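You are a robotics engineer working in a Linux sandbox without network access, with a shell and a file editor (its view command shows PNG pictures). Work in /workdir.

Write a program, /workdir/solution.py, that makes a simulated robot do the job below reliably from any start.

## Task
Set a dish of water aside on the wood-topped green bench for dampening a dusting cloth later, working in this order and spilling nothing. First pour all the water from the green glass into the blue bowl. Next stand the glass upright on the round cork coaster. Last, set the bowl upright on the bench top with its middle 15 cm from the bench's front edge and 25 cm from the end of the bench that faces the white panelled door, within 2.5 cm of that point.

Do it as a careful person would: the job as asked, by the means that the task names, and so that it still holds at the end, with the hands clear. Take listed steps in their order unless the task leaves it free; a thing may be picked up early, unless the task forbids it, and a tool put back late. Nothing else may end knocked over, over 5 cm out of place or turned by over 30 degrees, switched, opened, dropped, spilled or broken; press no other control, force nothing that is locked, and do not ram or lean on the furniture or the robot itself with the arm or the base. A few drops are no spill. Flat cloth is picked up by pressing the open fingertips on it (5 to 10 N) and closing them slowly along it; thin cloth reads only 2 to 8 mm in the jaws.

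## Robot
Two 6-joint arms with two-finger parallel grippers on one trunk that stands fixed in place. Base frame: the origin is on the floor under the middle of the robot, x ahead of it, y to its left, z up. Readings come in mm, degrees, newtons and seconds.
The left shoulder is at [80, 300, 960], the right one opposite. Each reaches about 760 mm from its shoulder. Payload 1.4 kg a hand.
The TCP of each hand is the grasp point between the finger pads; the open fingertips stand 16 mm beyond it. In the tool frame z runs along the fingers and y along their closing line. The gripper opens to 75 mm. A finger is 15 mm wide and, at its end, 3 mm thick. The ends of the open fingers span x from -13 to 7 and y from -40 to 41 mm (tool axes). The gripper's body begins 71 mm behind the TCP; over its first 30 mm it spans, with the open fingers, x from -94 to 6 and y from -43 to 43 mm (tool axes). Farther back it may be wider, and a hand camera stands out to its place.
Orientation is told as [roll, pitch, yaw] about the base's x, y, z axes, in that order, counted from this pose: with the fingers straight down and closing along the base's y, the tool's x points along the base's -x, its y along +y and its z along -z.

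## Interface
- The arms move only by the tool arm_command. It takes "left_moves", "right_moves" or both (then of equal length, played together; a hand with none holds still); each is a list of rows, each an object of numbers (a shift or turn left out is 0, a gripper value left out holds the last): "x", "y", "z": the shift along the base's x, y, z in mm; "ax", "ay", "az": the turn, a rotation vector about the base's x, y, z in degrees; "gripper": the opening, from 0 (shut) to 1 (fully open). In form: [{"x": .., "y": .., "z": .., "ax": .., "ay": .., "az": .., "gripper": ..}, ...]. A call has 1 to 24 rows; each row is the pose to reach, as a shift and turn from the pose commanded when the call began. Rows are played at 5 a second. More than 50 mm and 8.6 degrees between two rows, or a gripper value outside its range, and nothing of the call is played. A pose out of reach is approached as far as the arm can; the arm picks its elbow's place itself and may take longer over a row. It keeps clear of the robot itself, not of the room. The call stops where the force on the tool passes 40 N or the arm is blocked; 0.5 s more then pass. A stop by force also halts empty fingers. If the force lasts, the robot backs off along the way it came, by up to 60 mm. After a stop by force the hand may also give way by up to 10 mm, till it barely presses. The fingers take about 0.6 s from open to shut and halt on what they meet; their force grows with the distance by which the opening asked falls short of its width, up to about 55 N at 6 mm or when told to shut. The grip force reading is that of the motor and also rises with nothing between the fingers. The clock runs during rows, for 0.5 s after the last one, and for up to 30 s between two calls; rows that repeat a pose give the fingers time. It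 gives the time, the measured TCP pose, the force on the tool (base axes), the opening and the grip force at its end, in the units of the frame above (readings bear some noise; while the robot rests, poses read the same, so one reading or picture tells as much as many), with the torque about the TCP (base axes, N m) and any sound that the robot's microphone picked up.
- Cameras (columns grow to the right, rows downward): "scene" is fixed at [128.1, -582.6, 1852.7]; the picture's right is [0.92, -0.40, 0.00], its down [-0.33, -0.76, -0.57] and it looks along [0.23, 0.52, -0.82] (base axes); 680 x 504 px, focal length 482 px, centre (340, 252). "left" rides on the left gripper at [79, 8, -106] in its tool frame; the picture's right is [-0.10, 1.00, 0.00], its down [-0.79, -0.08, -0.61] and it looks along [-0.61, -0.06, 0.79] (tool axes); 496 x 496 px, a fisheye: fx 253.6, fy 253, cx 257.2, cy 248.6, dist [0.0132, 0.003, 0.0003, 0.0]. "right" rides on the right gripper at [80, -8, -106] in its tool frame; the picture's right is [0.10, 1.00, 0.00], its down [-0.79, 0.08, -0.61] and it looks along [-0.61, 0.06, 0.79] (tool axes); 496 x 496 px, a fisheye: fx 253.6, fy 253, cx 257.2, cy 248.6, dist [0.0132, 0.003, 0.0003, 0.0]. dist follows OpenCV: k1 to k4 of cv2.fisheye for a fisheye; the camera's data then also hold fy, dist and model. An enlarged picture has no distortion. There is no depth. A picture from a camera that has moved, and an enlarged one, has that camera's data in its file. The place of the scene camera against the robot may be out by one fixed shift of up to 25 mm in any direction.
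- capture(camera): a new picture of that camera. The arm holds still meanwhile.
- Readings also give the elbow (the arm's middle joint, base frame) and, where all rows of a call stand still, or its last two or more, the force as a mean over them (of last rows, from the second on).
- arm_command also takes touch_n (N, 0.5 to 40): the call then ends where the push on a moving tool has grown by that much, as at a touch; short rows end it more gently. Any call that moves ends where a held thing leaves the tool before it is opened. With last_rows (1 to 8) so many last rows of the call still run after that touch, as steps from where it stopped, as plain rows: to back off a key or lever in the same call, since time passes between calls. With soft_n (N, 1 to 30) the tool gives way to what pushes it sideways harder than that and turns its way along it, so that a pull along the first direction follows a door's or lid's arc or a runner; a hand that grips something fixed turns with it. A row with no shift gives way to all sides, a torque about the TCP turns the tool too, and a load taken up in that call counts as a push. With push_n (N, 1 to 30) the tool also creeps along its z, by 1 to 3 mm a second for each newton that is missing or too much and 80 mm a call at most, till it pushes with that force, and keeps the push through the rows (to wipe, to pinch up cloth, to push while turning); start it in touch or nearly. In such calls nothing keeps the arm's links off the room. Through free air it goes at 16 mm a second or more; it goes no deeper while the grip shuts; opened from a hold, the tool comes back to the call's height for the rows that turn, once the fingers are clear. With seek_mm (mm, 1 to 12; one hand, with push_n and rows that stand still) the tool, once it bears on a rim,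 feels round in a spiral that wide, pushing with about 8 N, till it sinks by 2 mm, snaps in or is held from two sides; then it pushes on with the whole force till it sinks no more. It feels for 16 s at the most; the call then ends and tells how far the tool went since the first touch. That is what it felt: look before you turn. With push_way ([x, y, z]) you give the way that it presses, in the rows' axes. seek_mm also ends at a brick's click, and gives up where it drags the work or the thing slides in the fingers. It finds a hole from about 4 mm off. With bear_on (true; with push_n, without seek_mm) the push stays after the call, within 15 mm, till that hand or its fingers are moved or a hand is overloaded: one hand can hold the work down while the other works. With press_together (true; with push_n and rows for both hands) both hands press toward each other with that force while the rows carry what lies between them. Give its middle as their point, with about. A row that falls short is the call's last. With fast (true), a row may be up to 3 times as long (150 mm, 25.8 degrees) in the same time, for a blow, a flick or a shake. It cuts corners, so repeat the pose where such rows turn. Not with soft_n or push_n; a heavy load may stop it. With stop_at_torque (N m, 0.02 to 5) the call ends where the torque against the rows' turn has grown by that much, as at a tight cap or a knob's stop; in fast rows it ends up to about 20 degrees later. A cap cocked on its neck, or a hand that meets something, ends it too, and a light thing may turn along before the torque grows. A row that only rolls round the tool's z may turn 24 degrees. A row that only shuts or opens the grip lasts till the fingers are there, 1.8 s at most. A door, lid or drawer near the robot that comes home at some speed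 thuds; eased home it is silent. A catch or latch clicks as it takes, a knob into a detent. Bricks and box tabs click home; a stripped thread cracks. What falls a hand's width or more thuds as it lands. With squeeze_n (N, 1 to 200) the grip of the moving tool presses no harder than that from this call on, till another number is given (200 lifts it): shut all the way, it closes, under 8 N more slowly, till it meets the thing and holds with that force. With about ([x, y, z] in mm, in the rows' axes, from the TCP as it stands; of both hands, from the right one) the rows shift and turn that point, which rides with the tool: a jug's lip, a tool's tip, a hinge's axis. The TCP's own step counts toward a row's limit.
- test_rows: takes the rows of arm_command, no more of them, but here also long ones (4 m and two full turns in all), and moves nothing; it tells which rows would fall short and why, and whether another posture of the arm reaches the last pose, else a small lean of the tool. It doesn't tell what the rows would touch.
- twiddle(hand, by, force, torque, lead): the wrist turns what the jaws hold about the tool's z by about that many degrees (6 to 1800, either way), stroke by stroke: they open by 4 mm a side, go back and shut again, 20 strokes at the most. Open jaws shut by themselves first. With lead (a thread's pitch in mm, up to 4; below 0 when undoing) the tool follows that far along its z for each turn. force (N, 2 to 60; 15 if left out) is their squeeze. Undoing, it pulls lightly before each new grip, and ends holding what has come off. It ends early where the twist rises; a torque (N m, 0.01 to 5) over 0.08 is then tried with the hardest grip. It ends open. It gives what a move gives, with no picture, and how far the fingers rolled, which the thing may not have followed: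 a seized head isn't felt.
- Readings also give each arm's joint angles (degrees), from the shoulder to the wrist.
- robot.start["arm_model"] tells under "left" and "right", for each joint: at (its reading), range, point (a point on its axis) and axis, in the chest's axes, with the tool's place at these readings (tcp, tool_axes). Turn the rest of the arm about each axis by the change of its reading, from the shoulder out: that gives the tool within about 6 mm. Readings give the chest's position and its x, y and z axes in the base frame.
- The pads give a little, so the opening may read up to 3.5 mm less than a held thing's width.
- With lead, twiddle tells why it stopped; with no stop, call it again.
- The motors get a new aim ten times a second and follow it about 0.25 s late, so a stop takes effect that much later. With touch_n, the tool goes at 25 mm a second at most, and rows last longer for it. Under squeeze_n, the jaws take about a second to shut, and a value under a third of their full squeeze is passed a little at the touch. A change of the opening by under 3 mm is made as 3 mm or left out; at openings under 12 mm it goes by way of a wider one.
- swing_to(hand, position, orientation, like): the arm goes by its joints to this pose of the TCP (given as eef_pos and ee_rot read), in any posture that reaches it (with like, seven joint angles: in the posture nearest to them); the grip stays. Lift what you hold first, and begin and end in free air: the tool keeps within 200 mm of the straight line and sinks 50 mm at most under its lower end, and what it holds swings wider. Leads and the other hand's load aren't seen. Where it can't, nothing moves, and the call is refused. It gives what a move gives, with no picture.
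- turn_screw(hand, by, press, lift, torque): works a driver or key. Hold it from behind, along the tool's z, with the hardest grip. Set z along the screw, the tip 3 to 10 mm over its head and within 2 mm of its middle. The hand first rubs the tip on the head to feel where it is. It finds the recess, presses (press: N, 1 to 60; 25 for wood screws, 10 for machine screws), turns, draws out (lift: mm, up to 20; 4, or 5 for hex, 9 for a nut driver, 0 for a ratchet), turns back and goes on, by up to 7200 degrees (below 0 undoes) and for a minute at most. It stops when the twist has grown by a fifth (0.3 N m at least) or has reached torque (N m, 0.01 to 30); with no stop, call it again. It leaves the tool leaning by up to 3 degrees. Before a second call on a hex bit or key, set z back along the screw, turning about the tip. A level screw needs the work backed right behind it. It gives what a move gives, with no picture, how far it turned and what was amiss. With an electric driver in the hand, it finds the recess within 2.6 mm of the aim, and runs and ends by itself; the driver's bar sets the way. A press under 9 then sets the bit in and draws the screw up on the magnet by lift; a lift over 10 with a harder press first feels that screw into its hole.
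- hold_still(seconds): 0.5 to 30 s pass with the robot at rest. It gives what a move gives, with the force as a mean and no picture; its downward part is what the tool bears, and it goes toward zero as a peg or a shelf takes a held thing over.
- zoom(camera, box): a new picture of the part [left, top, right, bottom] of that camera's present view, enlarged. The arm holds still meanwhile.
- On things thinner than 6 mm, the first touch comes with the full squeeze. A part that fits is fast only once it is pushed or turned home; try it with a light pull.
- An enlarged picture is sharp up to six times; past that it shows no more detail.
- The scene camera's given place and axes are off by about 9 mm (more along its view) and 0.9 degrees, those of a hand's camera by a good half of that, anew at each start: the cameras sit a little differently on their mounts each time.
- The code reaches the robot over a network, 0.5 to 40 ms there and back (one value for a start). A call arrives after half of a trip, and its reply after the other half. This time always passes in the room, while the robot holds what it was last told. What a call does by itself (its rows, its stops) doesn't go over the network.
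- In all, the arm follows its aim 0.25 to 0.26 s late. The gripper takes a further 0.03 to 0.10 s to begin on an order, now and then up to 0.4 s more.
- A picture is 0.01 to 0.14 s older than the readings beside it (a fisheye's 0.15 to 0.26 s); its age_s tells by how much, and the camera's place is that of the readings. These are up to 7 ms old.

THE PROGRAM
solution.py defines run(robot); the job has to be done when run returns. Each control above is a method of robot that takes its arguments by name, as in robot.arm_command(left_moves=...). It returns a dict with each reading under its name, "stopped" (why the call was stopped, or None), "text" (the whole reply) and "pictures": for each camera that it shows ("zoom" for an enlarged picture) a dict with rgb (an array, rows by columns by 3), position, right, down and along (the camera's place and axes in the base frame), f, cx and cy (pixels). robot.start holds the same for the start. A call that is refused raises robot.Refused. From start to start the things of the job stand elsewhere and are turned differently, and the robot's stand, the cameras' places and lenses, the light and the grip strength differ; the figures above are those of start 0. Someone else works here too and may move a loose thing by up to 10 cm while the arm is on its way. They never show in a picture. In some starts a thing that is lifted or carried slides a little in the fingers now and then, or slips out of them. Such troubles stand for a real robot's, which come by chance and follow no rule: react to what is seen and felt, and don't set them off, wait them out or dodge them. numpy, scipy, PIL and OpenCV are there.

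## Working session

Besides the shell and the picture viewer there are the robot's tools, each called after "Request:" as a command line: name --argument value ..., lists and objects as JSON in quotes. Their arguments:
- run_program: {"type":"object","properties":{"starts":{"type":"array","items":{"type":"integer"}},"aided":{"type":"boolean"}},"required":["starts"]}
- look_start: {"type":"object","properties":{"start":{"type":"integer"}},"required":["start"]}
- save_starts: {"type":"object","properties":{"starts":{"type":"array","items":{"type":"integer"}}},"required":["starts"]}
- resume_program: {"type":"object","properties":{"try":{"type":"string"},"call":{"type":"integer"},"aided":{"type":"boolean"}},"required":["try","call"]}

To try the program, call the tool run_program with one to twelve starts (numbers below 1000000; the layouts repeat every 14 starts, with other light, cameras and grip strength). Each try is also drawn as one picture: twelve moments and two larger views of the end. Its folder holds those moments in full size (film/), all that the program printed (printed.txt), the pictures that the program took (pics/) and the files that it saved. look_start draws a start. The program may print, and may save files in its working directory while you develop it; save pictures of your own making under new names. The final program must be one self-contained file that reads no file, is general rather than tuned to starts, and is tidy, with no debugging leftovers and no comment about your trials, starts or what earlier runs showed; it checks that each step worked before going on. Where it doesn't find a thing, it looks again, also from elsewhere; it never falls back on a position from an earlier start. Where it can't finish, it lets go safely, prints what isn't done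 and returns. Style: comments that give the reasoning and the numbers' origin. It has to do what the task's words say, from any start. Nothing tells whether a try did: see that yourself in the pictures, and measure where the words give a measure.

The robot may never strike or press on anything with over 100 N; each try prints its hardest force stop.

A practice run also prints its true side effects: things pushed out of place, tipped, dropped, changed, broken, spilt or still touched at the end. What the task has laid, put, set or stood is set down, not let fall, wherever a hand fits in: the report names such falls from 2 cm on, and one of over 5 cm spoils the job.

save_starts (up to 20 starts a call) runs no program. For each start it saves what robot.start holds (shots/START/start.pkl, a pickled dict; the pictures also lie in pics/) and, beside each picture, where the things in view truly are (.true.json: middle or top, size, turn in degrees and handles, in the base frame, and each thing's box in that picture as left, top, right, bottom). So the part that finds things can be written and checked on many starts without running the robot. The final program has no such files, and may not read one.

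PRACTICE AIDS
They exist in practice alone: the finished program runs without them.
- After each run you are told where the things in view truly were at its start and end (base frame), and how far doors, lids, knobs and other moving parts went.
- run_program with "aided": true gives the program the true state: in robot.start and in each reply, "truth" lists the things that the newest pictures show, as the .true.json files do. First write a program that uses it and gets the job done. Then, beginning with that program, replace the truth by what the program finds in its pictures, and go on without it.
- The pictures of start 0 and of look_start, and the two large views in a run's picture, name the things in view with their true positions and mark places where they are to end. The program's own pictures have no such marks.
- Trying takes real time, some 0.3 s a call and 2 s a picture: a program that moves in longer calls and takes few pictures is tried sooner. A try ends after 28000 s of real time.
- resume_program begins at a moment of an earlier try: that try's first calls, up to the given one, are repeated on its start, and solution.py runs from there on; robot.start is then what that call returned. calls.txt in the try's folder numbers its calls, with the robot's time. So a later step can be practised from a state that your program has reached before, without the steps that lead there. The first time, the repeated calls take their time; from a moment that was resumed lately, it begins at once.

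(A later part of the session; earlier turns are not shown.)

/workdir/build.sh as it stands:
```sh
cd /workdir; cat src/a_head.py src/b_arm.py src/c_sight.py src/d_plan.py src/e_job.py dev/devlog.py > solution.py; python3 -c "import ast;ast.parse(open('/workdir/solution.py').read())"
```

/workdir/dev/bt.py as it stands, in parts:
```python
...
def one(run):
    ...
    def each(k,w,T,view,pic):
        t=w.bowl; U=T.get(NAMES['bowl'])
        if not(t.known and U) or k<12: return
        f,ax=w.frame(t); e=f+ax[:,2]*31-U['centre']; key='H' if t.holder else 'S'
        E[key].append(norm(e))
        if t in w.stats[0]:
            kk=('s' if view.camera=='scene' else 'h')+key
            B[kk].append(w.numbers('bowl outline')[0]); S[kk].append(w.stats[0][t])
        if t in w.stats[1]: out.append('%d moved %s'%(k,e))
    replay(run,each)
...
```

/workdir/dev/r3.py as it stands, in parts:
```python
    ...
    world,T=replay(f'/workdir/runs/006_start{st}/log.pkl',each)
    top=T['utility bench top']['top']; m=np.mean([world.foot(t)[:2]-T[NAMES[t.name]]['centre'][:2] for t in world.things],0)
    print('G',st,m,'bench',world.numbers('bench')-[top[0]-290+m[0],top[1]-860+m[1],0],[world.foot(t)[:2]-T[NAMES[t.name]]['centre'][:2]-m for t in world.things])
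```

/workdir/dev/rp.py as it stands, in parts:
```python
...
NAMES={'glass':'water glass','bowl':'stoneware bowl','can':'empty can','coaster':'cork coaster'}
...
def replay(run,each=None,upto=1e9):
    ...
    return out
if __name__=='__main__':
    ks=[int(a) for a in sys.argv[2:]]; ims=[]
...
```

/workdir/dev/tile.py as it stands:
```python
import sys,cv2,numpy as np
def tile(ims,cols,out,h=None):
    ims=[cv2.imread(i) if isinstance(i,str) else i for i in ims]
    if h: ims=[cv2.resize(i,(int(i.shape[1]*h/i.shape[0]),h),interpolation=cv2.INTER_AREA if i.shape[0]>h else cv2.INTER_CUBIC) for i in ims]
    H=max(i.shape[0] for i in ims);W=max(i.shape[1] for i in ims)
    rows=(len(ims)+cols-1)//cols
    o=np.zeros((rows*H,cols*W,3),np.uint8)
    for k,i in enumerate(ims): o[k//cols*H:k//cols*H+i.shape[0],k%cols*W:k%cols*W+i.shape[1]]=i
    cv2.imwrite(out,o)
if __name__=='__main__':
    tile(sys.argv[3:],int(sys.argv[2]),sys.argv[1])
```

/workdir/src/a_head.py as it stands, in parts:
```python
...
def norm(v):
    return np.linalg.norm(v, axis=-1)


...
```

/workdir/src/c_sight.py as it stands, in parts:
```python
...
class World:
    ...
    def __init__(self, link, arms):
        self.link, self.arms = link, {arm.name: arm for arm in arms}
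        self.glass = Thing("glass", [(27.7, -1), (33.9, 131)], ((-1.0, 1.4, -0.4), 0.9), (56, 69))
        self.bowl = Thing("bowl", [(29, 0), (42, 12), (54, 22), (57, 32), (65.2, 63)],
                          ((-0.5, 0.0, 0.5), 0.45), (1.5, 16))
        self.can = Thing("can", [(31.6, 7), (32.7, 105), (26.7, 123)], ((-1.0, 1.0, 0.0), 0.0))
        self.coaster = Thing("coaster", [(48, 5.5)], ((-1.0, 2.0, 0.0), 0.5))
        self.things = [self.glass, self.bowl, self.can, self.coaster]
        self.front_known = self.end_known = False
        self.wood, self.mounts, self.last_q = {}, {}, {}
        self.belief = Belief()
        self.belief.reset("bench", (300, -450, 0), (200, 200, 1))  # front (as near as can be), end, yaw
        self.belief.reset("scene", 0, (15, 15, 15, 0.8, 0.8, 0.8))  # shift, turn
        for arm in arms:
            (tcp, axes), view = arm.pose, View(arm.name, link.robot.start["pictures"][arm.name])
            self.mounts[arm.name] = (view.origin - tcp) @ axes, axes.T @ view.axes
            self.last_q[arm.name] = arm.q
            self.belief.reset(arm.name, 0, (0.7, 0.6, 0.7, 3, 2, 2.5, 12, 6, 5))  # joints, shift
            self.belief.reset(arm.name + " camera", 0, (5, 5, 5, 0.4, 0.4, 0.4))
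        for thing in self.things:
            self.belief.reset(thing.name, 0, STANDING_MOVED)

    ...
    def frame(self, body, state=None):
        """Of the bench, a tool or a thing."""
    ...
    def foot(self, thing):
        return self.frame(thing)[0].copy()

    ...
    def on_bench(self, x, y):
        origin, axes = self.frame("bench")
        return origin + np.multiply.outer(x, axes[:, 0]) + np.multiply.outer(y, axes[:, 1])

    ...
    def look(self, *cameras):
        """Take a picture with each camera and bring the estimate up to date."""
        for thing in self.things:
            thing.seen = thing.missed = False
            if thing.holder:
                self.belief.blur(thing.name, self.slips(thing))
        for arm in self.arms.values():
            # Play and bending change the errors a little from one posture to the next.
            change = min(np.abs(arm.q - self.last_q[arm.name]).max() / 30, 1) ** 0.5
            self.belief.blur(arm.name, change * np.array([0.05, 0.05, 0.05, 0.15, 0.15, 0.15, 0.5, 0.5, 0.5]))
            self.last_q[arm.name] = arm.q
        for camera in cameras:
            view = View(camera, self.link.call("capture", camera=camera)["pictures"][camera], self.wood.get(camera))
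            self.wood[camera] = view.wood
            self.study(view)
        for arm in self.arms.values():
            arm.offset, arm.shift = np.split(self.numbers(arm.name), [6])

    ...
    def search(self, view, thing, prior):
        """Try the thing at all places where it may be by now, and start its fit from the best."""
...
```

```bash
cd /workdir/dev; export OMP_NUM_THREADS=1; sed -i 's/((-0.5, 0.0, 0.5), 0.45), (1.5, 16))/((-0.8, 0.0, 0.3), 0.5), (1.5, 16))/' ../src/c_sight.py
cat > pb.py <<'EOF'
"""pb.py "blur9" RUN...: relative errors with a different posture blur"""
from rp import *
from multiprocessing import Pool
src=open('/workdir/src/c_sight.py').read()
import re
m=re.search(r'change \* np.array\(\[[^\]]*\]\)',src)
exec(src.replace(m.group(0),'change * np.array([%s])'%sys.argv[1]))
import rp; rp.World=World
H={'glass':65,'bowl':31,'can':61,'coaster':3}
def one(run):
    out=[];R=[];last={};J=[]
    def each(k,w,T,view,pic):
        if k<12: return
        E={}
        for t in w.things:
            U=T.get(NAMES[t.name])
            if t.known and U and t.seen:
                f,ax=w.frame(t); E[t]=f+ax[:,2]*H[t.name]-U['centre']
        S={t:e for t,e in E.items() if not t.holder}
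        for t,e in S.items():
            if t in last: J.append(norm(e-last[t]))
            last[t]=e
        for t in E:
            if t.holder: last.pop(t,None)
        if len(S)>1:
            m=np.median(list(S.values()),0)
            R.extend(norm(e-m) for t,e in E.items() if t.holder)
        for t in w.stats[1]: out.append('%d moved %s'%(k,t.name))
        for t in w.things:
            if t.lost and view.camera!='scene': out.append('%d lost %s'%(k,t.name))
        Z['w']=w
    Z={}
    w,T=replay(run,each)
    top=T['utility bench top']['top']; goal=np.array([top[0]-137,top[1]-610])
    U=T[NAMES['bowl']]['centre']
    e=(w.foot(w.bowl)-w.on_bench(150.,250.))[:2]-(np.array(U[:2])-goal)
    return run+' held-rel med %.1f p90 %.1f | jump p90 %.1f max %.1f | goal err %s | '%(np.median(R),np.percentile(R,90),np.percentile(J,90),max(J),e)+'; '.join(out)
if __name__=='__main__': print('\n'.join(Pool(2).map(one,sys.argv[2:])))
EOF
R="020_start10 020_start13 020_start9 020_start2 008_start0 009_start3"
python3 pb.py 0.05,0.05,0.05,0.15,0.15,0.15,0.5,0.5,0.5 $R; echo;  python3 pb.py 0.12,0.12,0.12,0.45,0.45,0.45,0.5,0.5,0.5 $R; echo; python3 pb.py 0.2,0.2,0.2,0.8,0.8,0.8,1,1,1 $R
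```

```text
020_start10 held-rel med 2.6 p90 4.6 | jump p90 0.2 max 3.1 | goal err [1.5 0.2] | 158 moved bowl
020_start13 held-rel med 2.0 p90 4.0 | jump p90 0.4 max 3.0 | goal err [ 1.4 -1.2] | 
020_start9 held-rel med 1.4 p90 3.8 | jump p90 0.4 max 3.3 | goal err [ 2.8 -0.6] | 
020_start2 held-rel med 1.5 p90 2.6 | jump p90 0.4 max 3.1 | goal err [ 2.8 -1.5] | 
008_start0 held-rel med 2.5 p90 3.7 | jump p90 0.5 max 1.6 | goal err [ 1.8 -1.9] | 
009_start3 held-rel med 1.8 p90 3.3 | jump p90 0.3 max 22.4 | goal err [-19.4  -8.2] | 167 moved bowl

020_start10 held-rel med 2.5 p90 4.2 | jump p90 0.1 max 3.1 | goal err [ 1.8 -1.2] | 158 moved bowl
020_start13 held-rel med 1.7 p90 5.0 | jump p90 0.3 max 2.7 | goal err [ 1.9 -2.1] | 
020_start9 held-rel med 2.0 p90 4.2 | jump p90 0.2 max 3.2 | goal err [4.6 0. ] | 
020_start2 held-rel med 1.6 p90 2.8 | jump p90 0.3 max 3.1 | goal err [ 3.  -2.3] | 
008_start0 held-rel med 2.4 p90 3.3 | jump p90 0.3 max 2.1 | goal err [ 1.9 -1.8] | 
009_start3 held-rel med 1.8 p90 2.9 | jump p90 0.2 max 1.4 | goal err [ 2.6 -2.6] | 

020_start10 held-rel med 2.5 p90 4.5 | jump p90 0.1 max 3.2 | goal err [ 1.8 -1.4] | 158 moved bowl
020_start13 held-rel med 2.2 p90 3.3 | jump p90 0.3 max 3.0 | goal err [ 1.9 -1.9] | 
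020_start9 held-rel med 2.2 p90 4.6 | jump p90 0.2 max 3.3 | goal err [ 4.3 -0.1] | 
020_start2 held-rel med 1.4 p90 2.9 | jump p90 0.3 max 2.9 | goal err [ 3.1 -2.3] | 
008_start0 held-rel med 2.6 p90 3.6 | jump p90 0.3 max 2.2 | goal err [ 1.9 -1.8] | 
009_start3 held-rel med 1.6 p90 3.0 | jump p90 0.2 max 1.5 | goal err [ 2.8 -2.6] | 
```

```bash
cd /workdir; sed -i 's/change \* np.array(\[0.05, 0.05, 0.05, 0.15, 0.15, 0.15, 0.5, 0.5, 0.5\])/change * np.array([0.1, 0.1, 0.1, 0.5, 0.5, 0.5, 0.5, 0.5, 0.5])/' src/c_sight.py; grep -n "change \* np" src/c_sight.py; sh build.sh
```

```text
310:            self.belief.blur(arm.name, change * np.array([0.1, 0.1, 0.1, 0.5, 0.5, 0.5, 0.5, 0.5, 0.5]))
```

Request:
run_program --starts '[1,11,109,10,200,201,202,203,204,205,206,207]' --aided true

```text
start 1: the program ran to its end; ended at 265 s after 176 calls; force stops 0; side effects: none; picture: runs/023_start1/film.png
truly, at the start (base frame, mm): water glass middle [691.0, 61.0, 965.0], turned -132.0 degrees; stoneware bowl middle [543.0, -2.0, 931.0], turned 98.0 degrees; cork coaster middle [559.0, 257.0, 903.0], turned -109.0 degrees; utility bench top top [767.0, 380.0, 900.0], turned -90.0 degrees; empty can middle [542.0, 390.0, 961.0], turned -110.0 degrees; utility bench nut cupboard door middle [489.0, 379.0, 475.0], turned to 0.0 degrees (shut 0.0, open 100.0); utility bench cleaning cupboard door middle [489.0, -180.0, 475.0], turned to 0.0 degrees (shut 0.0, open 100.0)
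truly, at the end (base frame, mm): water glass middle [561.0, 258.0, 971.0], turned -115.0 degrees; stoneware bowl middle [630.0, -228.0, 931.0], turned 54.0 degrees; cork coaster middle [559.0, 257.0, 903.0], turned -109.0 degrees; utility bench top top [767.0, 380.0, 900.0], turned -90.0 degrees; empty can middle [542.0, 390.0, 961.0], turned -110.0 degrees
truly, parts that move: utility bench nut cupboard door turns from 0 (shut) to 100 (open) degrees: 0 at the start, 0 to 0 on the way, 0 at the end; utility bench cleaning cupboard door turns from 0 (shut) to 100 (open) degrees: 0 at the start, 0 to 0 on the way, 0 at the end; can press ram slides from -1 (shut) to 107 (open) mm: -0 at the start, -0 to -0 on the way, -0 at the end
38 STOP stopped in row 11 (left hand): the held thing left the tool; the commanded pose is now the measured one
38 INTERRUPTED stopped in row 11 (left hand): the held thing left the tool; the commanded pose is now the measured one
59 STOP stopped in row 12 (left hand): the held thing left the tool; the commanded pose is now the measured one
59 INTERRUPTED stopped in row 12 (left hand): the held thing left the tool; the commanded pose is now the measured one
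120 placed glass [ 2.6 -0.7  0. ]
176 placed bowl [2.1 1.  0. ]
Done: the water is in the bowl, the glass on the coaster and the bowl at its place.
cpu 56 pictures 77

start 11: the program ran to its end; ended at 187 s after 125 calls; force stops 0; side effects: none; picture: runs/023_start11/film.png
truly, at the start (base frame, mm): water glass middle [676.0, 105.0, 965.0], turned -14.0 degrees; stoneware bowl middle [540.0, -113.0, 931.0], turned 93.0 degrees; cork coaster middle [808.0, 206.0, 903.0], turned 40.0 degrees; utility bench top top [767.0, 380.0, 900.0], turned -90.0 degrees; empty can middle [600.0, 307.0, 961.0], turned -110.0 degrees; utility bench nut cupboard door middle [489.0, 379.0, 475.0], turned to 0.0 degrees (shut 0.0, open 100.0); utility bench cleaning cupboard door middle [489.0, -180.0, 475.0], turned to 0.0 degrees (shut 0.0, open 100.0)
truly, at the end (base frame, mm): water glass middle [817.0, 202.0, 971.0], turned 3.0 degrees; stoneware bowl middle [630.0, -227.0, 931.0], turned 59.0 degrees; cork coaster middle [808.0, 206.0, 903.0], turned 40.0 degrees; utility bench top top [767.0, 380.0, 900.0], turned -90.0 degrees; empty can middle [600.0, 307.0, 961.0], turned -110.0 degrees
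truly, parts that move: utility bench nut cupboard door turns from 0 (shut) to 100 (open) degrees: 0 at the start, 0 to 0 on the way, 0 at the end; utility bench cleaning cupboard door turns from 0 (shut) to 100 (open) degrees: 0 at the start, 0 to 0 on the way, 0 at the end; can press lever turns from 0 (shut) to 80 (open) degrees: -0 at the start, -0 to -0 on the way, -0 at the end; can press ram slides from -1 (shut) to 107 (open) mm: -0 at the start, -0 to -0 on the way, -0 at the end
85 placed glass [10.7 -4.4  0. ]
125 placed bowl [3.1 0.6 0. ]
Done: the water is in the bowl, the glass on the coaster and the bowl at its place.
cpu 41 pictures 63

start 109: the program ran to its end; ended at 30 s after 4 calls; force stops 0; side effects: none; picture: runs/023_start109/film.png
truly, at the start (base frame, mm): water glass middle [676.0, 105.0, 965.0], turned -14.0 degrees; stoneware bowl middle [540.0, -113.0, 931.0], turned 93.0 degrees; cork coaster middle [808.0, 206.0, 903.0], turned 40.0 degrees; utility bench top top [767.0, 380.0, 900.0], turned -90.0 degrees; empty can middle [600.0, 307.0, 961.0], turned -110.0 degrees; utility bench nut cupboard door middle [489.0, 379.0, 475.0], turned to 0.0 degrees (shut 0.0, open 100.0); utility bench cleaning cupboard door middle [489.0, -180.0, 475.0], turned to 0.0 degrees (shut 0.0, open 100.0)
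truly, at the end (base frame, mm): water glass middle [676.0, 105.0, 965.0], turned -14.0 degrees; stoneware bowl middle [540.0, -113.0, 931.0], turned 93.0 degrees; cork coaster middle [808.0, 206.0, 903.0], turned 40.0 degrees; utility bench top top [767.0, 380.0, 900.0], turned -90.0 degrees; empty can middle [600.0, 307.0, 961.0], turned -110.0 degrees; utility bench nut cupboard door middle [489.0, 379.0, 475.0], turned to 0.0 degrees (shut 0.0, open 100.0); utility bench cleaning cupboard door middle [489.0, -180.0, 475.0], turned to 0.0 degrees (shut 0.0, open 100.0)
truly, parts that move: utility bench nut cupboard door turns from 0 (shut) to 100 (open) degrees: 0 at the start, 0 to 0 on the way, 0 at the end; utility bench cleaning cupboard door turns from 0 (shut) to 100 (open) degrees: 0 at the start, 0 to 0 on the way, 0 at the end
Not done: pouring the water into the bowl, standing the glass on the coaster, setting the bowl at its place; the edges of the bench are nowhere to be seen.
cpu 35 pictures 4

start 10: the program ran to its end; ended at 199 s after 136 calls; force stops 0; side effects: none; picture: runs/023_start10/film.png
truly, at the start (base frame, mm): water glass middle [430.0, 264.0, 965.0], turned 75.0 degrees; stoneware bowl middle [496.0, 111.0, 931.0], turned -127.0 degrees; cork coaster middle [726.0, 269.0, 903.0], turned -142.0 degrees; empty can middle [500.0, 493.0, 961.0], turned -110.0 degrees; utility bench nut cupboard door middle [389.0, 429.0, 475.0], turned to 0.0 degrees (shut 0.0, open 100.0)
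truly, at the end (base frame, mm): water glass middle [727.0, 267.0, 971.0], turned 84.0 degrees; stoneware bowl middle [529.0, -177.0, 931.0], turned -150.0 degrees; cork coaster middle [726.0, 269.0, 903.0], turned -142.0 degrees; utility bench top top [667.0, 430.0, 900.0], turned -90.0 degrees; empty can middle [500.0, 493.0, 961.0], turned -110.0 degrees
truly, parts that move: utility bench nut cupboard door turns from 0 (shut) to 100 (open) degrees: 0 at the start, 0 to 0 on the way, 0 at the end; can press lever turns from 0 (shut) to 80 (open) degrees: -0 at the start, -0 to -0 on the way, -0 at the end; can press ram slides from -1 (shut) to 107 (open) mm: -0 at the start, -0 to -0 on the way, -0 at the end
81 placed glass [ 1.8 -2.5  0. ]
118 CHANGED the bowl has slid in the fingers
136 placed bowl [0.4 0.5 0. ]
Done: the water is in the bowl, the glass on the coaster and the bowl at its place.
cpu 47 pictures 69

start 200: the program ran to its end; ended at 211 s after 146 calls; force stops 0; side effects: none; picture: runs/023_start200/film.png
truly, at the start (base frame, mm): water glass middle [678.0, 111.0, 965.0], turned 96.0 degrees; stoneware bowl middle [576.0, -154.0, 931.0], turned -163.0 degrees; cork coaster middle [814.0, 300.0, 903.0], turned 35.0 degrees; utility bench top top [767.0, 280.0, 900.0], turned -90.0 degrees; empty can middle [600.0, 340.0, 961.0], turned -110.0 degrees; pecan middle [581.0, 665.0, 913.0], turned -99.0 degrees; utility bench cleaning cupboard door middle [489.0, -280.0, 475.0], turned to 0.0 degrees (shut 0.0, open 100.0); pecan middle [618.0, 661.0, 913.0], turned -90.0 degrees; utility bench nut cupboard door middle [489.0, 279.0, 475.0], turned to 0.0 degrees (shut 0.0, open 100.0); pecan middle [656.0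, 663.0, 913.0], turned -95.0 degrees
truly, at the end (base frame, mm): water glass middle [821.0, 302.0, 971.0], turned 137.0 degrees; stoneware bowl middle [628.0, -328.0, 931.0], turned 163.0 degrees; cork coaster middle [814.0, 300.0, 903.0], turned 35.0 degrees; utility bench top top [767.0, 280.0, 900.0], turned -90.0 degrees; empty can middle [600.0, 340.0, 961.0], turned -110.0 degrees; can press ram middle [874.0, 450.0, 957.0], slid to -0.0 (shut -1.0, open 107.0); can press lever middle [970.0, 450.0, 1246.0], turned to -0.0 degrees (shut 0.0, open 80.0); pecan middle [618.0, 661.0, 913.0], turned -90.0 degrees; pecan middle [656.0, 663.0, 913.0], turned -95.0 degrees; pecan middle [685.0, 665.0, 913.0], turned -94.0 degrees; pecan middle [581.0, 665.0, 913.0], turned -99.0 degrees
truly, parts that move: utility bench cleaning cupboard door turns from 0 (shut) to 100 (open) degrees: 0 at the start, 0 to 0 on the way, 0 at the end; utility bench nut cupboard door turns from 0 (shut) to 100 (open) degrees: 0 at the start, 0 to 0 on the way, 0 at the end; can press ram slides from -1 (shut) to 107 (open) mm: -0 at the start, -0 to -0 on the way, -0 at the end; can press lever turns from 0 (shut) to 80 (open) degrees: -0 at the start, -0 to -0 on the way, -0 at the end
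102 placed glass [7.5 1.6 0. ]
146 placed bowl [0.4 0.3 0. ]
Done: the water is in the bowl, the glass on the coaster and the bowl at its place.
cpu 45 pictures 71

start 201: the program ran to its end; ended at 184 s after 125 calls; force stops 0; side effects: none; picture: runs/023_start201/film.png
truly, at the start (base frame, mm): water glass middle [441.0, 124.0, 965.0], turned 122.0 degrees; stoneware bowl middle [448.0, -25.0, 931.0], turned -8.0 degrees; cork coaster middle [596.0, 338.0, 903.0], turned 148.0 degrees; utility bench top top [617.0, 380.0, 900.0], turned -90.0 degrees; empty can middle [377.0, 390.0, 961.0], turned -110.0 degrees
truly, at the end (base frame, mm): water glass middle [599.0, 340.0, 971.0], turned 177.0 degrees; stoneware bowl middle [483.0, -227.0, 931.0], turned -44.0 degrees; cork coaster middle [596.0, 338.0, 903.0], turned 148.0 degrees; utility bench top top [617.0, 380.0, 900.0], turned -90.0 degrees; empty can middle [377.0, 390.0, 961.0], turned -110.0 degrees; can press ram middle [724.0, 550.0, 957.0], slid to -0.0 (shut -1.0, open 107.0); can press lever middle [820.0, 550.0, 1246.0], turned to -0.0 degrees (shut 0.0, open 80.0)
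truly, parts that move: can press ram slides from -1 (shut) to 107 (open) mm: -0 at the start, -0 to -0 on the way, -0 at the end; can press lever turns from 0 (shut) to 80 (open) degrees: -0 at the start, -0 to -0 on the way, -0 at the end
75 placed glass [4.1 1.  0. ]
125 placed bowl [7.2 2.2 0. ]
Done: the water is in the bowl, the glass on the coaster and the bowl at its place.
cpu 42 pictures 63

start 202: the program ran to its end; ended at 176 s after 121 calls; force stops 0; side effects: none; picture: runs/023_start202/film.png
truly, at the start (base frame, mm): water glass middle [443.0, 70.0, 965.0], turned 89.0 degrees; stoneware bowl middle [474.0, -108.0, 931.0], turned -42.0 degrees; cork coaster middle [579.0, 219.0, 903.0], turned 41.0 degrees; utility bench top top [617.0, 380.0, 900.0], turned -90.0 degrees; empty can middle [388.0, 390.0, 961.0], turned -110.0 degrees
truly, at the end (base frame, mm): water glass middle [581.0, 218.0, 971.0], turned 100.0 degrees; stoneware bowl middle [478.0, -229.0, 931.0], turned -54.0 degrees; cork coaster middle [579.0, 219.0, 903.0], turned 41.0 degrees; utility bench top top [617.0, 380.0, 900.0], turned -90.0 degrees; empty can middle [388.0, 390.0, 961.0], turned -110.0 degrees
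truly, parts that move: can press ram slides from -1 (shut) to 107 (open) mm: -0 at the start, -0 to -0 on the way, -0 at the end
76 placed glass [ 3.5 -2.4  0. ]
121 placed bowl [ 1. -0.  0.]
Done: the water is in the bowl, the glass on the coaster and the bowl at its place.
cpu 43 pictures 63

start 203: the program ran to its end; ended at 185 s after 123 calls; force stops 0; side effects: none; picture: runs/023_start203/film.png
truly, at the start (base frame, mm): water glass middle [439.0, 242.0, 965.0], turned 105.0 degrees; stoneware bowl middle [446.0, -119.0, 931.0], turned 142.0 degrees; cork coaster middle [611.0, 170.0, 903.0], turned 161.0 degrees; utility bench top top [617.0, 380.0, 900.0], turned -90.0 degrees; empty can middle [450.0, 444.0, 961.0], turned -110.0 degrees
truly, at the end (base frame, mm): water glass middle [618.0, 167.0, 971.0], turned 96.0 degrees; stoneware bowl middle [478.0, -229.0, 931.0], turned 123.0 degrees; cork coaster middle [611.0, 170.0, 903.0], turned 160.0 degrees; utility bench top top [617.0, 380.0, 900.0], turned -90.0 degrees; empty can middle [450.0, 444.0, 961.0], turned -110.0 degrees
truly, parts that move: can press ram slides from -1 (shut) to 107 (open) mm: -0 at the start, -0 to -0 on the way, -0 at the end
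85 placed glass [ 6.8 -3.7  0. ]
123 placed bowl [ 1.6 -0.7  0. ]
Done: the water is in the bowl, the glass on the coaster and the bowl at its place.
cpu 43 pictures 63

start 204: the program ran to its end; ended at 202 s after 145 calls; force stops 0; side effects: none; picture: runs/023_start204/film.png
truly, at the start (base frame, mm): water glass middle [501.0, 396.0, 965.0], turned -165.0 degrees; stoneware bowl middle [480.0, 46.0, 931.0], turned 12.0 degrees; cork coaster middle [626.0, 533.0, 903.0], turned -54.0 degrees; utility bench top top [617.0, 480.0, 900.0], turned -90.0 degrees; empty can middle [450.0, 560.0, 961.0], turned -110.0 degrees; pecan middle [431.0, 865.0, 913.0], turned -99.0 degrees; closet door middle [349.0, -884.0, 999.0], turned to 0.0 degrees (shut 0.0, open 100.0); pecan middle [468.0, 861.0, 913.0], turned -90.0 degrees
truly, at the end (base frame, mm): water glass middle [630.0, 534.0, 971.0], turned -139.0 degrees; stoneware bowl middle [475.0, -126.0, 931.0], turned -7.0 degrees; cork coaster middle [626.0, 533.0, 903.0], turned -54.0 degrees; utility bench top top [617.0, 480.0, 900.0], turned -90.0 degrees; empty can middle [450.0, 560.0, 961.0], turned -110.0 degrees; can press ram middle [724.0, 650.0, 957.0], slid to -0.0 (shut -1.0, open 107.0); can press lever middle [820.0, 650.0, 1246.0], turned to -0.0 degrees (shut 0.0, open 80.0)
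truly, parts that move: closet door turns from 0 (shut) to 100 (open) degrees: 0 at the start, 0 to 0 on the way, 0 at the end; can press ram slides from -1 (shut) to 107 (open) mm: -0 at the start, -0 to -0 on the way, -0 at the end; can press lever turns from 0 (shut) to 80 (open) degrees: -0 at the start, -0 to -0 on the way, -0 at the end
96 placed glass [5.2 1.  0. ]
145 placed bowl [-0.3  2.3  0. ]
Done: the water is in the bowl, the glass on the coaster and the bowl at its place.
cpu 50 pictures 75

start 205: the program ran to its end; ended at 191 s after 131 calls; force stops 0; side effects: none; picture: runs/023_start205/film.png
truly, at the start (base frame, mm): water glass middle [510.0, 307.0, 965.0], turned -42.0 degrees; stoneware bowl middle [454.0, 151.0, 931.0], turned 165.0 degrees; cork coaster middle [698.0, 429.0, 903.0], turned 149.0 degrees; utility bench top top [667.0, 480.0, 900.0], turned -90.0 degrees; empty can middle [500.0, 568.0, 961.0], turned -110.0 degrees
truly, at the end (base frame, mm): water glass middle [702.0, 430.0, 971.0], turned -19.0 degrees; stoneware bowl middle [528.0, -125.0, 931.0], turned 124.0 degrees; cork coaster middle [698.0, 429.0, 903.0], turned 149.0 degrees; utility bench top top [667.0, 480.0, 900.0], turned -90.0 degrees; empty can middle [500.0, 568.0, 961.0], turned -110.0 degrees; can press ram middle [774.0, 650.0, 957.0], slid to -0.0 (shut -1.0, open 107.0); can press lever middle [870.0, 650.0, 1246.0], turned to -0.0 degrees (shut 0.0, open 80.0); pecan middle [556.0, 863.0, 913.0], turned -95.0 degrees; pecan middle [518.0, 861.0, 913.0], turned -90.0 degrees; pecan middle [585.0, 865.0, 913.0], turned -94.0 degrees; pecan middle [481.0, 865.0, 913.0], turned -99.0 degrees
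truly, parts that move: can press ram slides from -1 (shut) to 107 (open) mm: -0 at the start, -0 to -0 on the way, -0 at the end; can press lever turns from 0 (shut) to 80 (open) degrees: -0 at the start, -0 to -0 on the way, -0 at the end
77 placed glass [5.8 0.7 0. ]
131 placed bowl [-0.1  2.5  0. ]
Done: the water is in the bowl, the glass on the coaster and the bowl at its place.
cpu 45 pictures 67

start 206: the program ran to its end; ended at 212 s after 143 calls; force stops 0; side effects: none; picture: runs/023_start206/film.png
truly, at the start (base frame, mm): water glass middle [430.0, 264.0, 965.0], turned 75.0 degrees; stoneware bowl middle [496.0, 111.0, 931.0], turned -127.0 degrees; cork coaster middle [726.0, 269.0, 903.0], turned -142.0 degrees; empty can middle [500.0, 493.0, 961.0], turned -110.0 degrees; utility bench nut cupboard door middle [389.0, 429.0, 475.0], turned to 0.0 degrees (shut 0.0, open 100.0)
truly, at the end (base frame, mm): water glass middle [728.0, 268.0, 971.0], turned 84.0 degrees; stoneware bowl middle [527.0, -178.0, 931.0], turned -158.0 degrees; cork coaster middle [726.0, 269.0, 903.0], turned -142.0 degrees; utility bench top top [667.0, 430.0, 900.0], turned -90.0 degrees; empty can middle [500.0, 493.0, 961.0], turned -110.0 degrees
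truly, parts that move: utility bench nut cupboard door turns from 0 (shut) to 100 (open) degrees: 0 at the start, 0 to 0 on the way, 0 at the end; can press lever turns from 0 (shut) to 80 (open) degrees: -0 at the start, -0 to -0 on the way, -0 at the end; can press ram slides from -1 (shut) to 107 (open) mm: -0 at the start, -0 to -0 on the way, -0 at the end
86 placed glass [ 2.4 -1.3  0. ]
143 placed bowl [0.7 1.4 0. ]
Done: the water is in the bowl, the glass on the coaster and the bowl at its place.
cpu 47 pictures 69

start 207: the program ran to its end; ended at 195 s after 132 calls; force stops 0; side effects: none; picture: runs/023_start207/film.png
truly, at the start (base frame, mm): water glass middle [676.0, 105.0, 965.0], turned -14.0 degrees; stoneware bowl middle [540.0, -113.0, 931.0], turned 93.0 degrees; cork coaster middle [808.0, 206.0, 903.0], turned 40.0 degrees; utility bench top top [767.0, 380.0, 900.0], turned -90.0 degrees; empty can middle [600.0, 307.0, 961.0], turned -110.0 degrees; utility bench nut cupboard door middle [489.0, 379.0, 475.0], turned to 0.0 degrees (shut 0.0, open 100.0); utility bench cleaning cupboard door middle [489.0, -180.0, 475.0], turned to 0.0 degrees (shut 0.0, open 100.0)
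truly, at the end (base frame, mm): water glass middle [813.0, 203.0, 971.0], turned 16.0 degrees; stoneware bowl middle [631.0, -226.0, 931.0], turned 59.0 degrees; cork coaster middle [808.0, 206.0, 903.0], turned 40.0 degrees; utility bench top top [767.0, 380.0, 900.0], turned -90.0 degrees; empty can middle [600.0, 307.0, 961.0], turned -110.0 degrees
truly, parts that move: utility bench nut cupboard door turns from 0 (shut) to 100 (open) degrees: 0 at the start, 0 to 0 on the way, 0 at the end; utility bench cleaning cupboard door turns from 0 (shut) to 100 (open) degrees: 0 at the start, 0 to 0 on the way, 0 at the end; can press ram slides from -1 (shut) to 107 (open) mm: -0 at the start, -0 to -0 on the way, -0 at the end; can press lever turns from 0 (shut) to 80 (open) degrees: -0 at the start, -0 to -0 on the way, -0 at the end
92 placed glass [ 5.8 -2.5  0. ]
132 placed bowl [3.1 1.7 0. ]
Done: the water is in the bowl, the glass on the coaster and the bowl at its place.
cpu 42 pictures 63
```

```bash
cd /workdir; cat runs/023_start109/log.txt; echo; sed -n 1,75p runs/023_start1/log.txt | cut -c1-230
```

```text
4 recovered  gla? bow? can? coa?

3 go right miss 1.5 -> 1.5 w 0.00 width 75.0
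5 look_at right  gla+[11.2 -7.6 -0. ] bow+[11.3 -7.1 -0. ] can? coa+[12.3 -5.8 -0. ]
6 go left miss 3.2 -> 3.2 w 0.00 width 75.0
7 go left miss 2.2 -> 2.2 w 0.00 width 75.0
9 look_at left  gla+[-2.5 -4. -0. ] bow+[-1.7 -4.9 -0. ] can+[-3.4 -3.4 -0. ] coa+[-2.9 -3.5 0. ]
10 go right miss 6.0 -> 6.0 w 0.00 width 75.0
12 look_at right  gla+[-2.9 -3.7 -0. ] bow+[-1.8 -4.4 0. ] can+[-3.2 -3.3 -0. ] coa+[-2.8 -3.3 0. ]
14 go left miss 4.6 -> 4.6 w 0.00 width 75.0
16 look_at left  gla+[-3.1 -3.5 -0. ] bow+[-2. -3.8 -0. ] can+[-2.8 -3.  0. ] coa+[-2.6 -2.9 0.1]
16 take glass dip 5 spin -20 merit 117 [-0. -0. -1.] 1
17 go left miss 1.7 -> 1.7 w 0.00 width 75.0
19 look ('scene', 'left')  gla+[-3.3 -3.4 -0. ] bow+[-2.1 -3.6 -0. ] can-[-2.9 -3.3 -0. ] coa+[-2.7 -3.  0.1]
20 go left miss 2.6 -> 2.6 w 0.00 width 75.0
22 look ('scene', 'left')  gla+[-3.5 -3.3 -0. ] bow+[-2.2 -3.5 -0. ] can-[-3. -3.4 -0. ] coa-[-2.7 -3.  0.1]
23 go left miss 3.7 -> 3.7 w 0.00 width 75.0
25 look ('scene', 'left')  gla+[-3.5 -3.2 -0. ] bow+[-2.2 -3.5 0. ] can+[-3. -3.5 -0. ] coa-[-2.8 -3.1 0.1]
26 go left miss 1.6 -> 1.6 w 0.00 width 75.0
28 go left miss 4.6 -> 0.8 w 0.00 width 75.0
29 look ('left',)  gla+[-3.5 -3.1 -0. ] bow+[-2.2 -3.5 -0. ] can-[-3.1 -3.7 -0. ] coa-[-2.8 -3.2 0.1]
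30 go left miss 0.9 -> 0.9 w 0.00 width 75.0
31 go left miss 2.0 -> 2.0 w 0.00 width 75.0
32 look ('left',)  gla+[-3.6 -3.1 -0. ] bow-[-2.3 -3.4 0. ] can-[-3.2 -3.7 -0. ] coa-[-2.9 -3.2 0.1]
33 shut 66.2
35 lift miss 8.3 -> 2.0 w 3.28 66.2
37 look ('left', 'scene')  gla+[-4.2 -3.5 0.7] H(h 105.6 dip 3.2 z 18.7 tilt 1.7) bow+[-2.4 -3.4 -0. ] can+[-3.3 -3.9 -0. ] coa-[-3. -3.3 0.1]
37 pour -95.0 -50.0 20.0 2
38 STOP stopped in row 11 (left hand): the held thing left the tool; the commanded pose is now the measured one
38 INTERRUPTED stopped in row 11 (left hand): the held thing left the tool; the commanded pose is now the measured one
42 go left miss 5.3 -> 5.3 w 0.00 width 75.0
45 recovered  gla+[0.1 -2.6 0. ] bow+[0.6 -3.7 -0. ] can+[-0.2 -4.2 0. ] coa-[0. -3.6 0.1]
45 take glass dip 5 spin -20 merit 119 [-0. -0. -1.] 1
46 go left miss 1.5 -> 1.5 w 0.00 width 75.0
48 look ('scene', 'left')  gla+[0.1 -2.7 -0. ] bow+[0.5 -3.7 -0. ] can+[-0.3 -4.4 -0. ] coa-[-0.1 -3.7 0.1]
49 go left miss 1.3 -> 1.3 w 0.00 width 75.0
53 go left miss 3.7 -> 1.3 w 0.00 width 75.0
54 look ('left',)  gla+[0.1 -2.7 -0. ] bow+[0.5 -3.6 -0. ] can-[-0.3 -4.3 -0. ] coa-[-0. -3.6 0.1]
55 go left miss 1.4 -> 1.4 w 0.00 width 75.0
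56 go left miss 0.6 -> 0.6 w 0.00 width 75.0
57 look ('left',)  gla+[0. -2.7 -0. ] bow+[0.5 -3.6 -0. ] can-[-0.3 -4.3 -0. ] coa-[-0. -3.7 0.1]
58 shut 66.6
59 STOP stopped in row 12 (left hand): the held thing left the tool; the commanded pose is now the measured one
59 INTERRUPTED stopped in row 12 (left hand): the held thing left the tool; the commanded pose is now the measured one
63 go left miss 4.9 -> 4.9 w 0.00 width 75.0
66 recovered  gla+[4. -3. -0.] bow+[4.5 -4.3 0. ] can+[4.2 -4.9 0. ] coa-[4.3 -4.3 0.1]
66 take glass dip 5 spin -20 merit 119 [-0. -0. -1.] 1
67 go left miss 1.2 -> 1.2 w 0.00 width 75.0
69 look ('scene', 'left')  gla+[3.9 -3.1 -0. ] bow+[4.5 -4.2 -0. ] can+[4.1 -4.9 -0. ] coa-[4.2 -4.2 0.2]
70 go left miss 0.6 -> 0.6 w 0.00 width 75.0
72 go left miss 3.3 -> 1.6 w 0.00 width 75.0
73 look ('left',)  gla+[3.9 -3.1 -0. ] bow+[4.5 -4.1 -0. ] can-[4.2 -4.9 -0. ] coa-[4.2 -4.2 0.2]
75 go left miss 2.4 -> 1.4 w 0.00 width 75.0
79 go left miss 3.8 -> 2.2 w 0.00 width 75.0
80 look ('left',)  gla+[3.9 -3.1 -0. ] bow+[4.5 -4.1 -0. ] can-[4.1 -4.9 -0. ] coa-[4.2 -4.2 0.2]
81 shut 66.3
82 lift miss 1.9 -> 1.9 w 3.30 66.3
84 look ('left', 'scene')  gla+[2.6 -3.8 0.1] H(h 103.6 dip 3.8 z 19.2 tilt 1.6) bow+[4.5 -4.1 -0. ] can+[4.1 -4.9 -0. ] coa-[4.2 -4.2 0.2]
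84 pour -95.0 -50.0 20.0 2
85 go left miss 1.6 -> 1.6 w 3.30 width 66.3
87 look ('scene', 'left')  gla+[3.6 -1.8 -1.3] H(h 103.6 dip 4.5 z 19.7 tilt 0.5) bow+[4.4 -4.1 -0. ] can+[4.1 -5. -0. ] coa-[4.2 -4.2 0.2]
88 go left miss 1.6 -> 1.6 w 3.30 width 66.3
90 look ('scene', 'left')  gla+[3.9 -3.9 -1.9] H(h 104.0 dip 5.6 z 20.2 tilt 1.9) bow+[4.4 -4.1 -0. ] can+[4.1 -5. -0. ] coa-[4.2 -4.3 0.2]
93 look ('scene', 'left')  gla+[4.2 -2. -1. ] H(h 103.5 dip 4.4 z 50.2 tilt 30.9) bow+[4.4 -4.1 -0. ] can-[4.1 -5.  0. ] coa-[4.1 -4.3 0.2]
94 72 6.285208534409137  gla+[5.1 -0.6 0.7] H(h 103.5 dip 4.4 z 120.3 tilt 71.8) bow+[4.4 -4.1 -0. ] can-[4.1 -5.  0. ] coa-[4.1 -4.3 0.2]
95 112 2.710284462667736  gla+[4. -2.2 4.5] H(h 103.5 dip 4.4 z 194.1 tilt 112.2) bow+[4.4 -4.1 -0. ] can-[4.1 -5.  0. ] coa-[4.1 -4.3 0.2]
98 poured 111.65644259784253 [ -0.3  14.5 109.8] w 2.6  gla+[3.2 -6.2 1.7] H(h 100.2 dip 5.2 z 189.7 tilt 111.7) bow+[4.4 -4.2 -0. ] can+[4. -4.6 0. ] coa+[4. -4.  0.1]
100 upright w 2.6
102 look ('scene', 'left')  gla+[4.4 -3.9 1.1] H(h 100.1 dip 7.6 z 28.1 tilt 2.4) bow+[4.4 -4.2 -0. ] can+[3.9 -4.6 0. ] coa-[4. -4.  0.1]
102 stand glass spin 10.0 [-0. -0. -1.] [ 0. -0.  0.] 1
103 go left miss 2.1 -> 2.1 w 2.60 width 64.9
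105 look ('scene', 'left')  gla+[4.1 -5.7 -0.6] H(h 101.4 dip 9.9 z 24.4 tilt 2.0) bow+[4.4 -4.2 -0. ] can+[3.9 -4.6 0. ] coa-[4. -4.  0.1]
106 go left miss 2.0 -> 2.0 w 2.60 width 64.9
108 look ('scene', 'left')  gla+[4. -4.9 0. ] H(h 101.2 dip 9.4 z 24.1 tilt 1.1) bow+[4.4 -4.2 -0. ] can-[3.9 -4.7 -0. ] coa+[4. -4.1 0.1]
110 go left miss 3.7 -> 0.7 w 2.81 width 64.9
111 go left miss 2.2 -> 2.2 w 2.81 width 64.9
112 down [ 0.9  2.4 -0.5] 64.7
```

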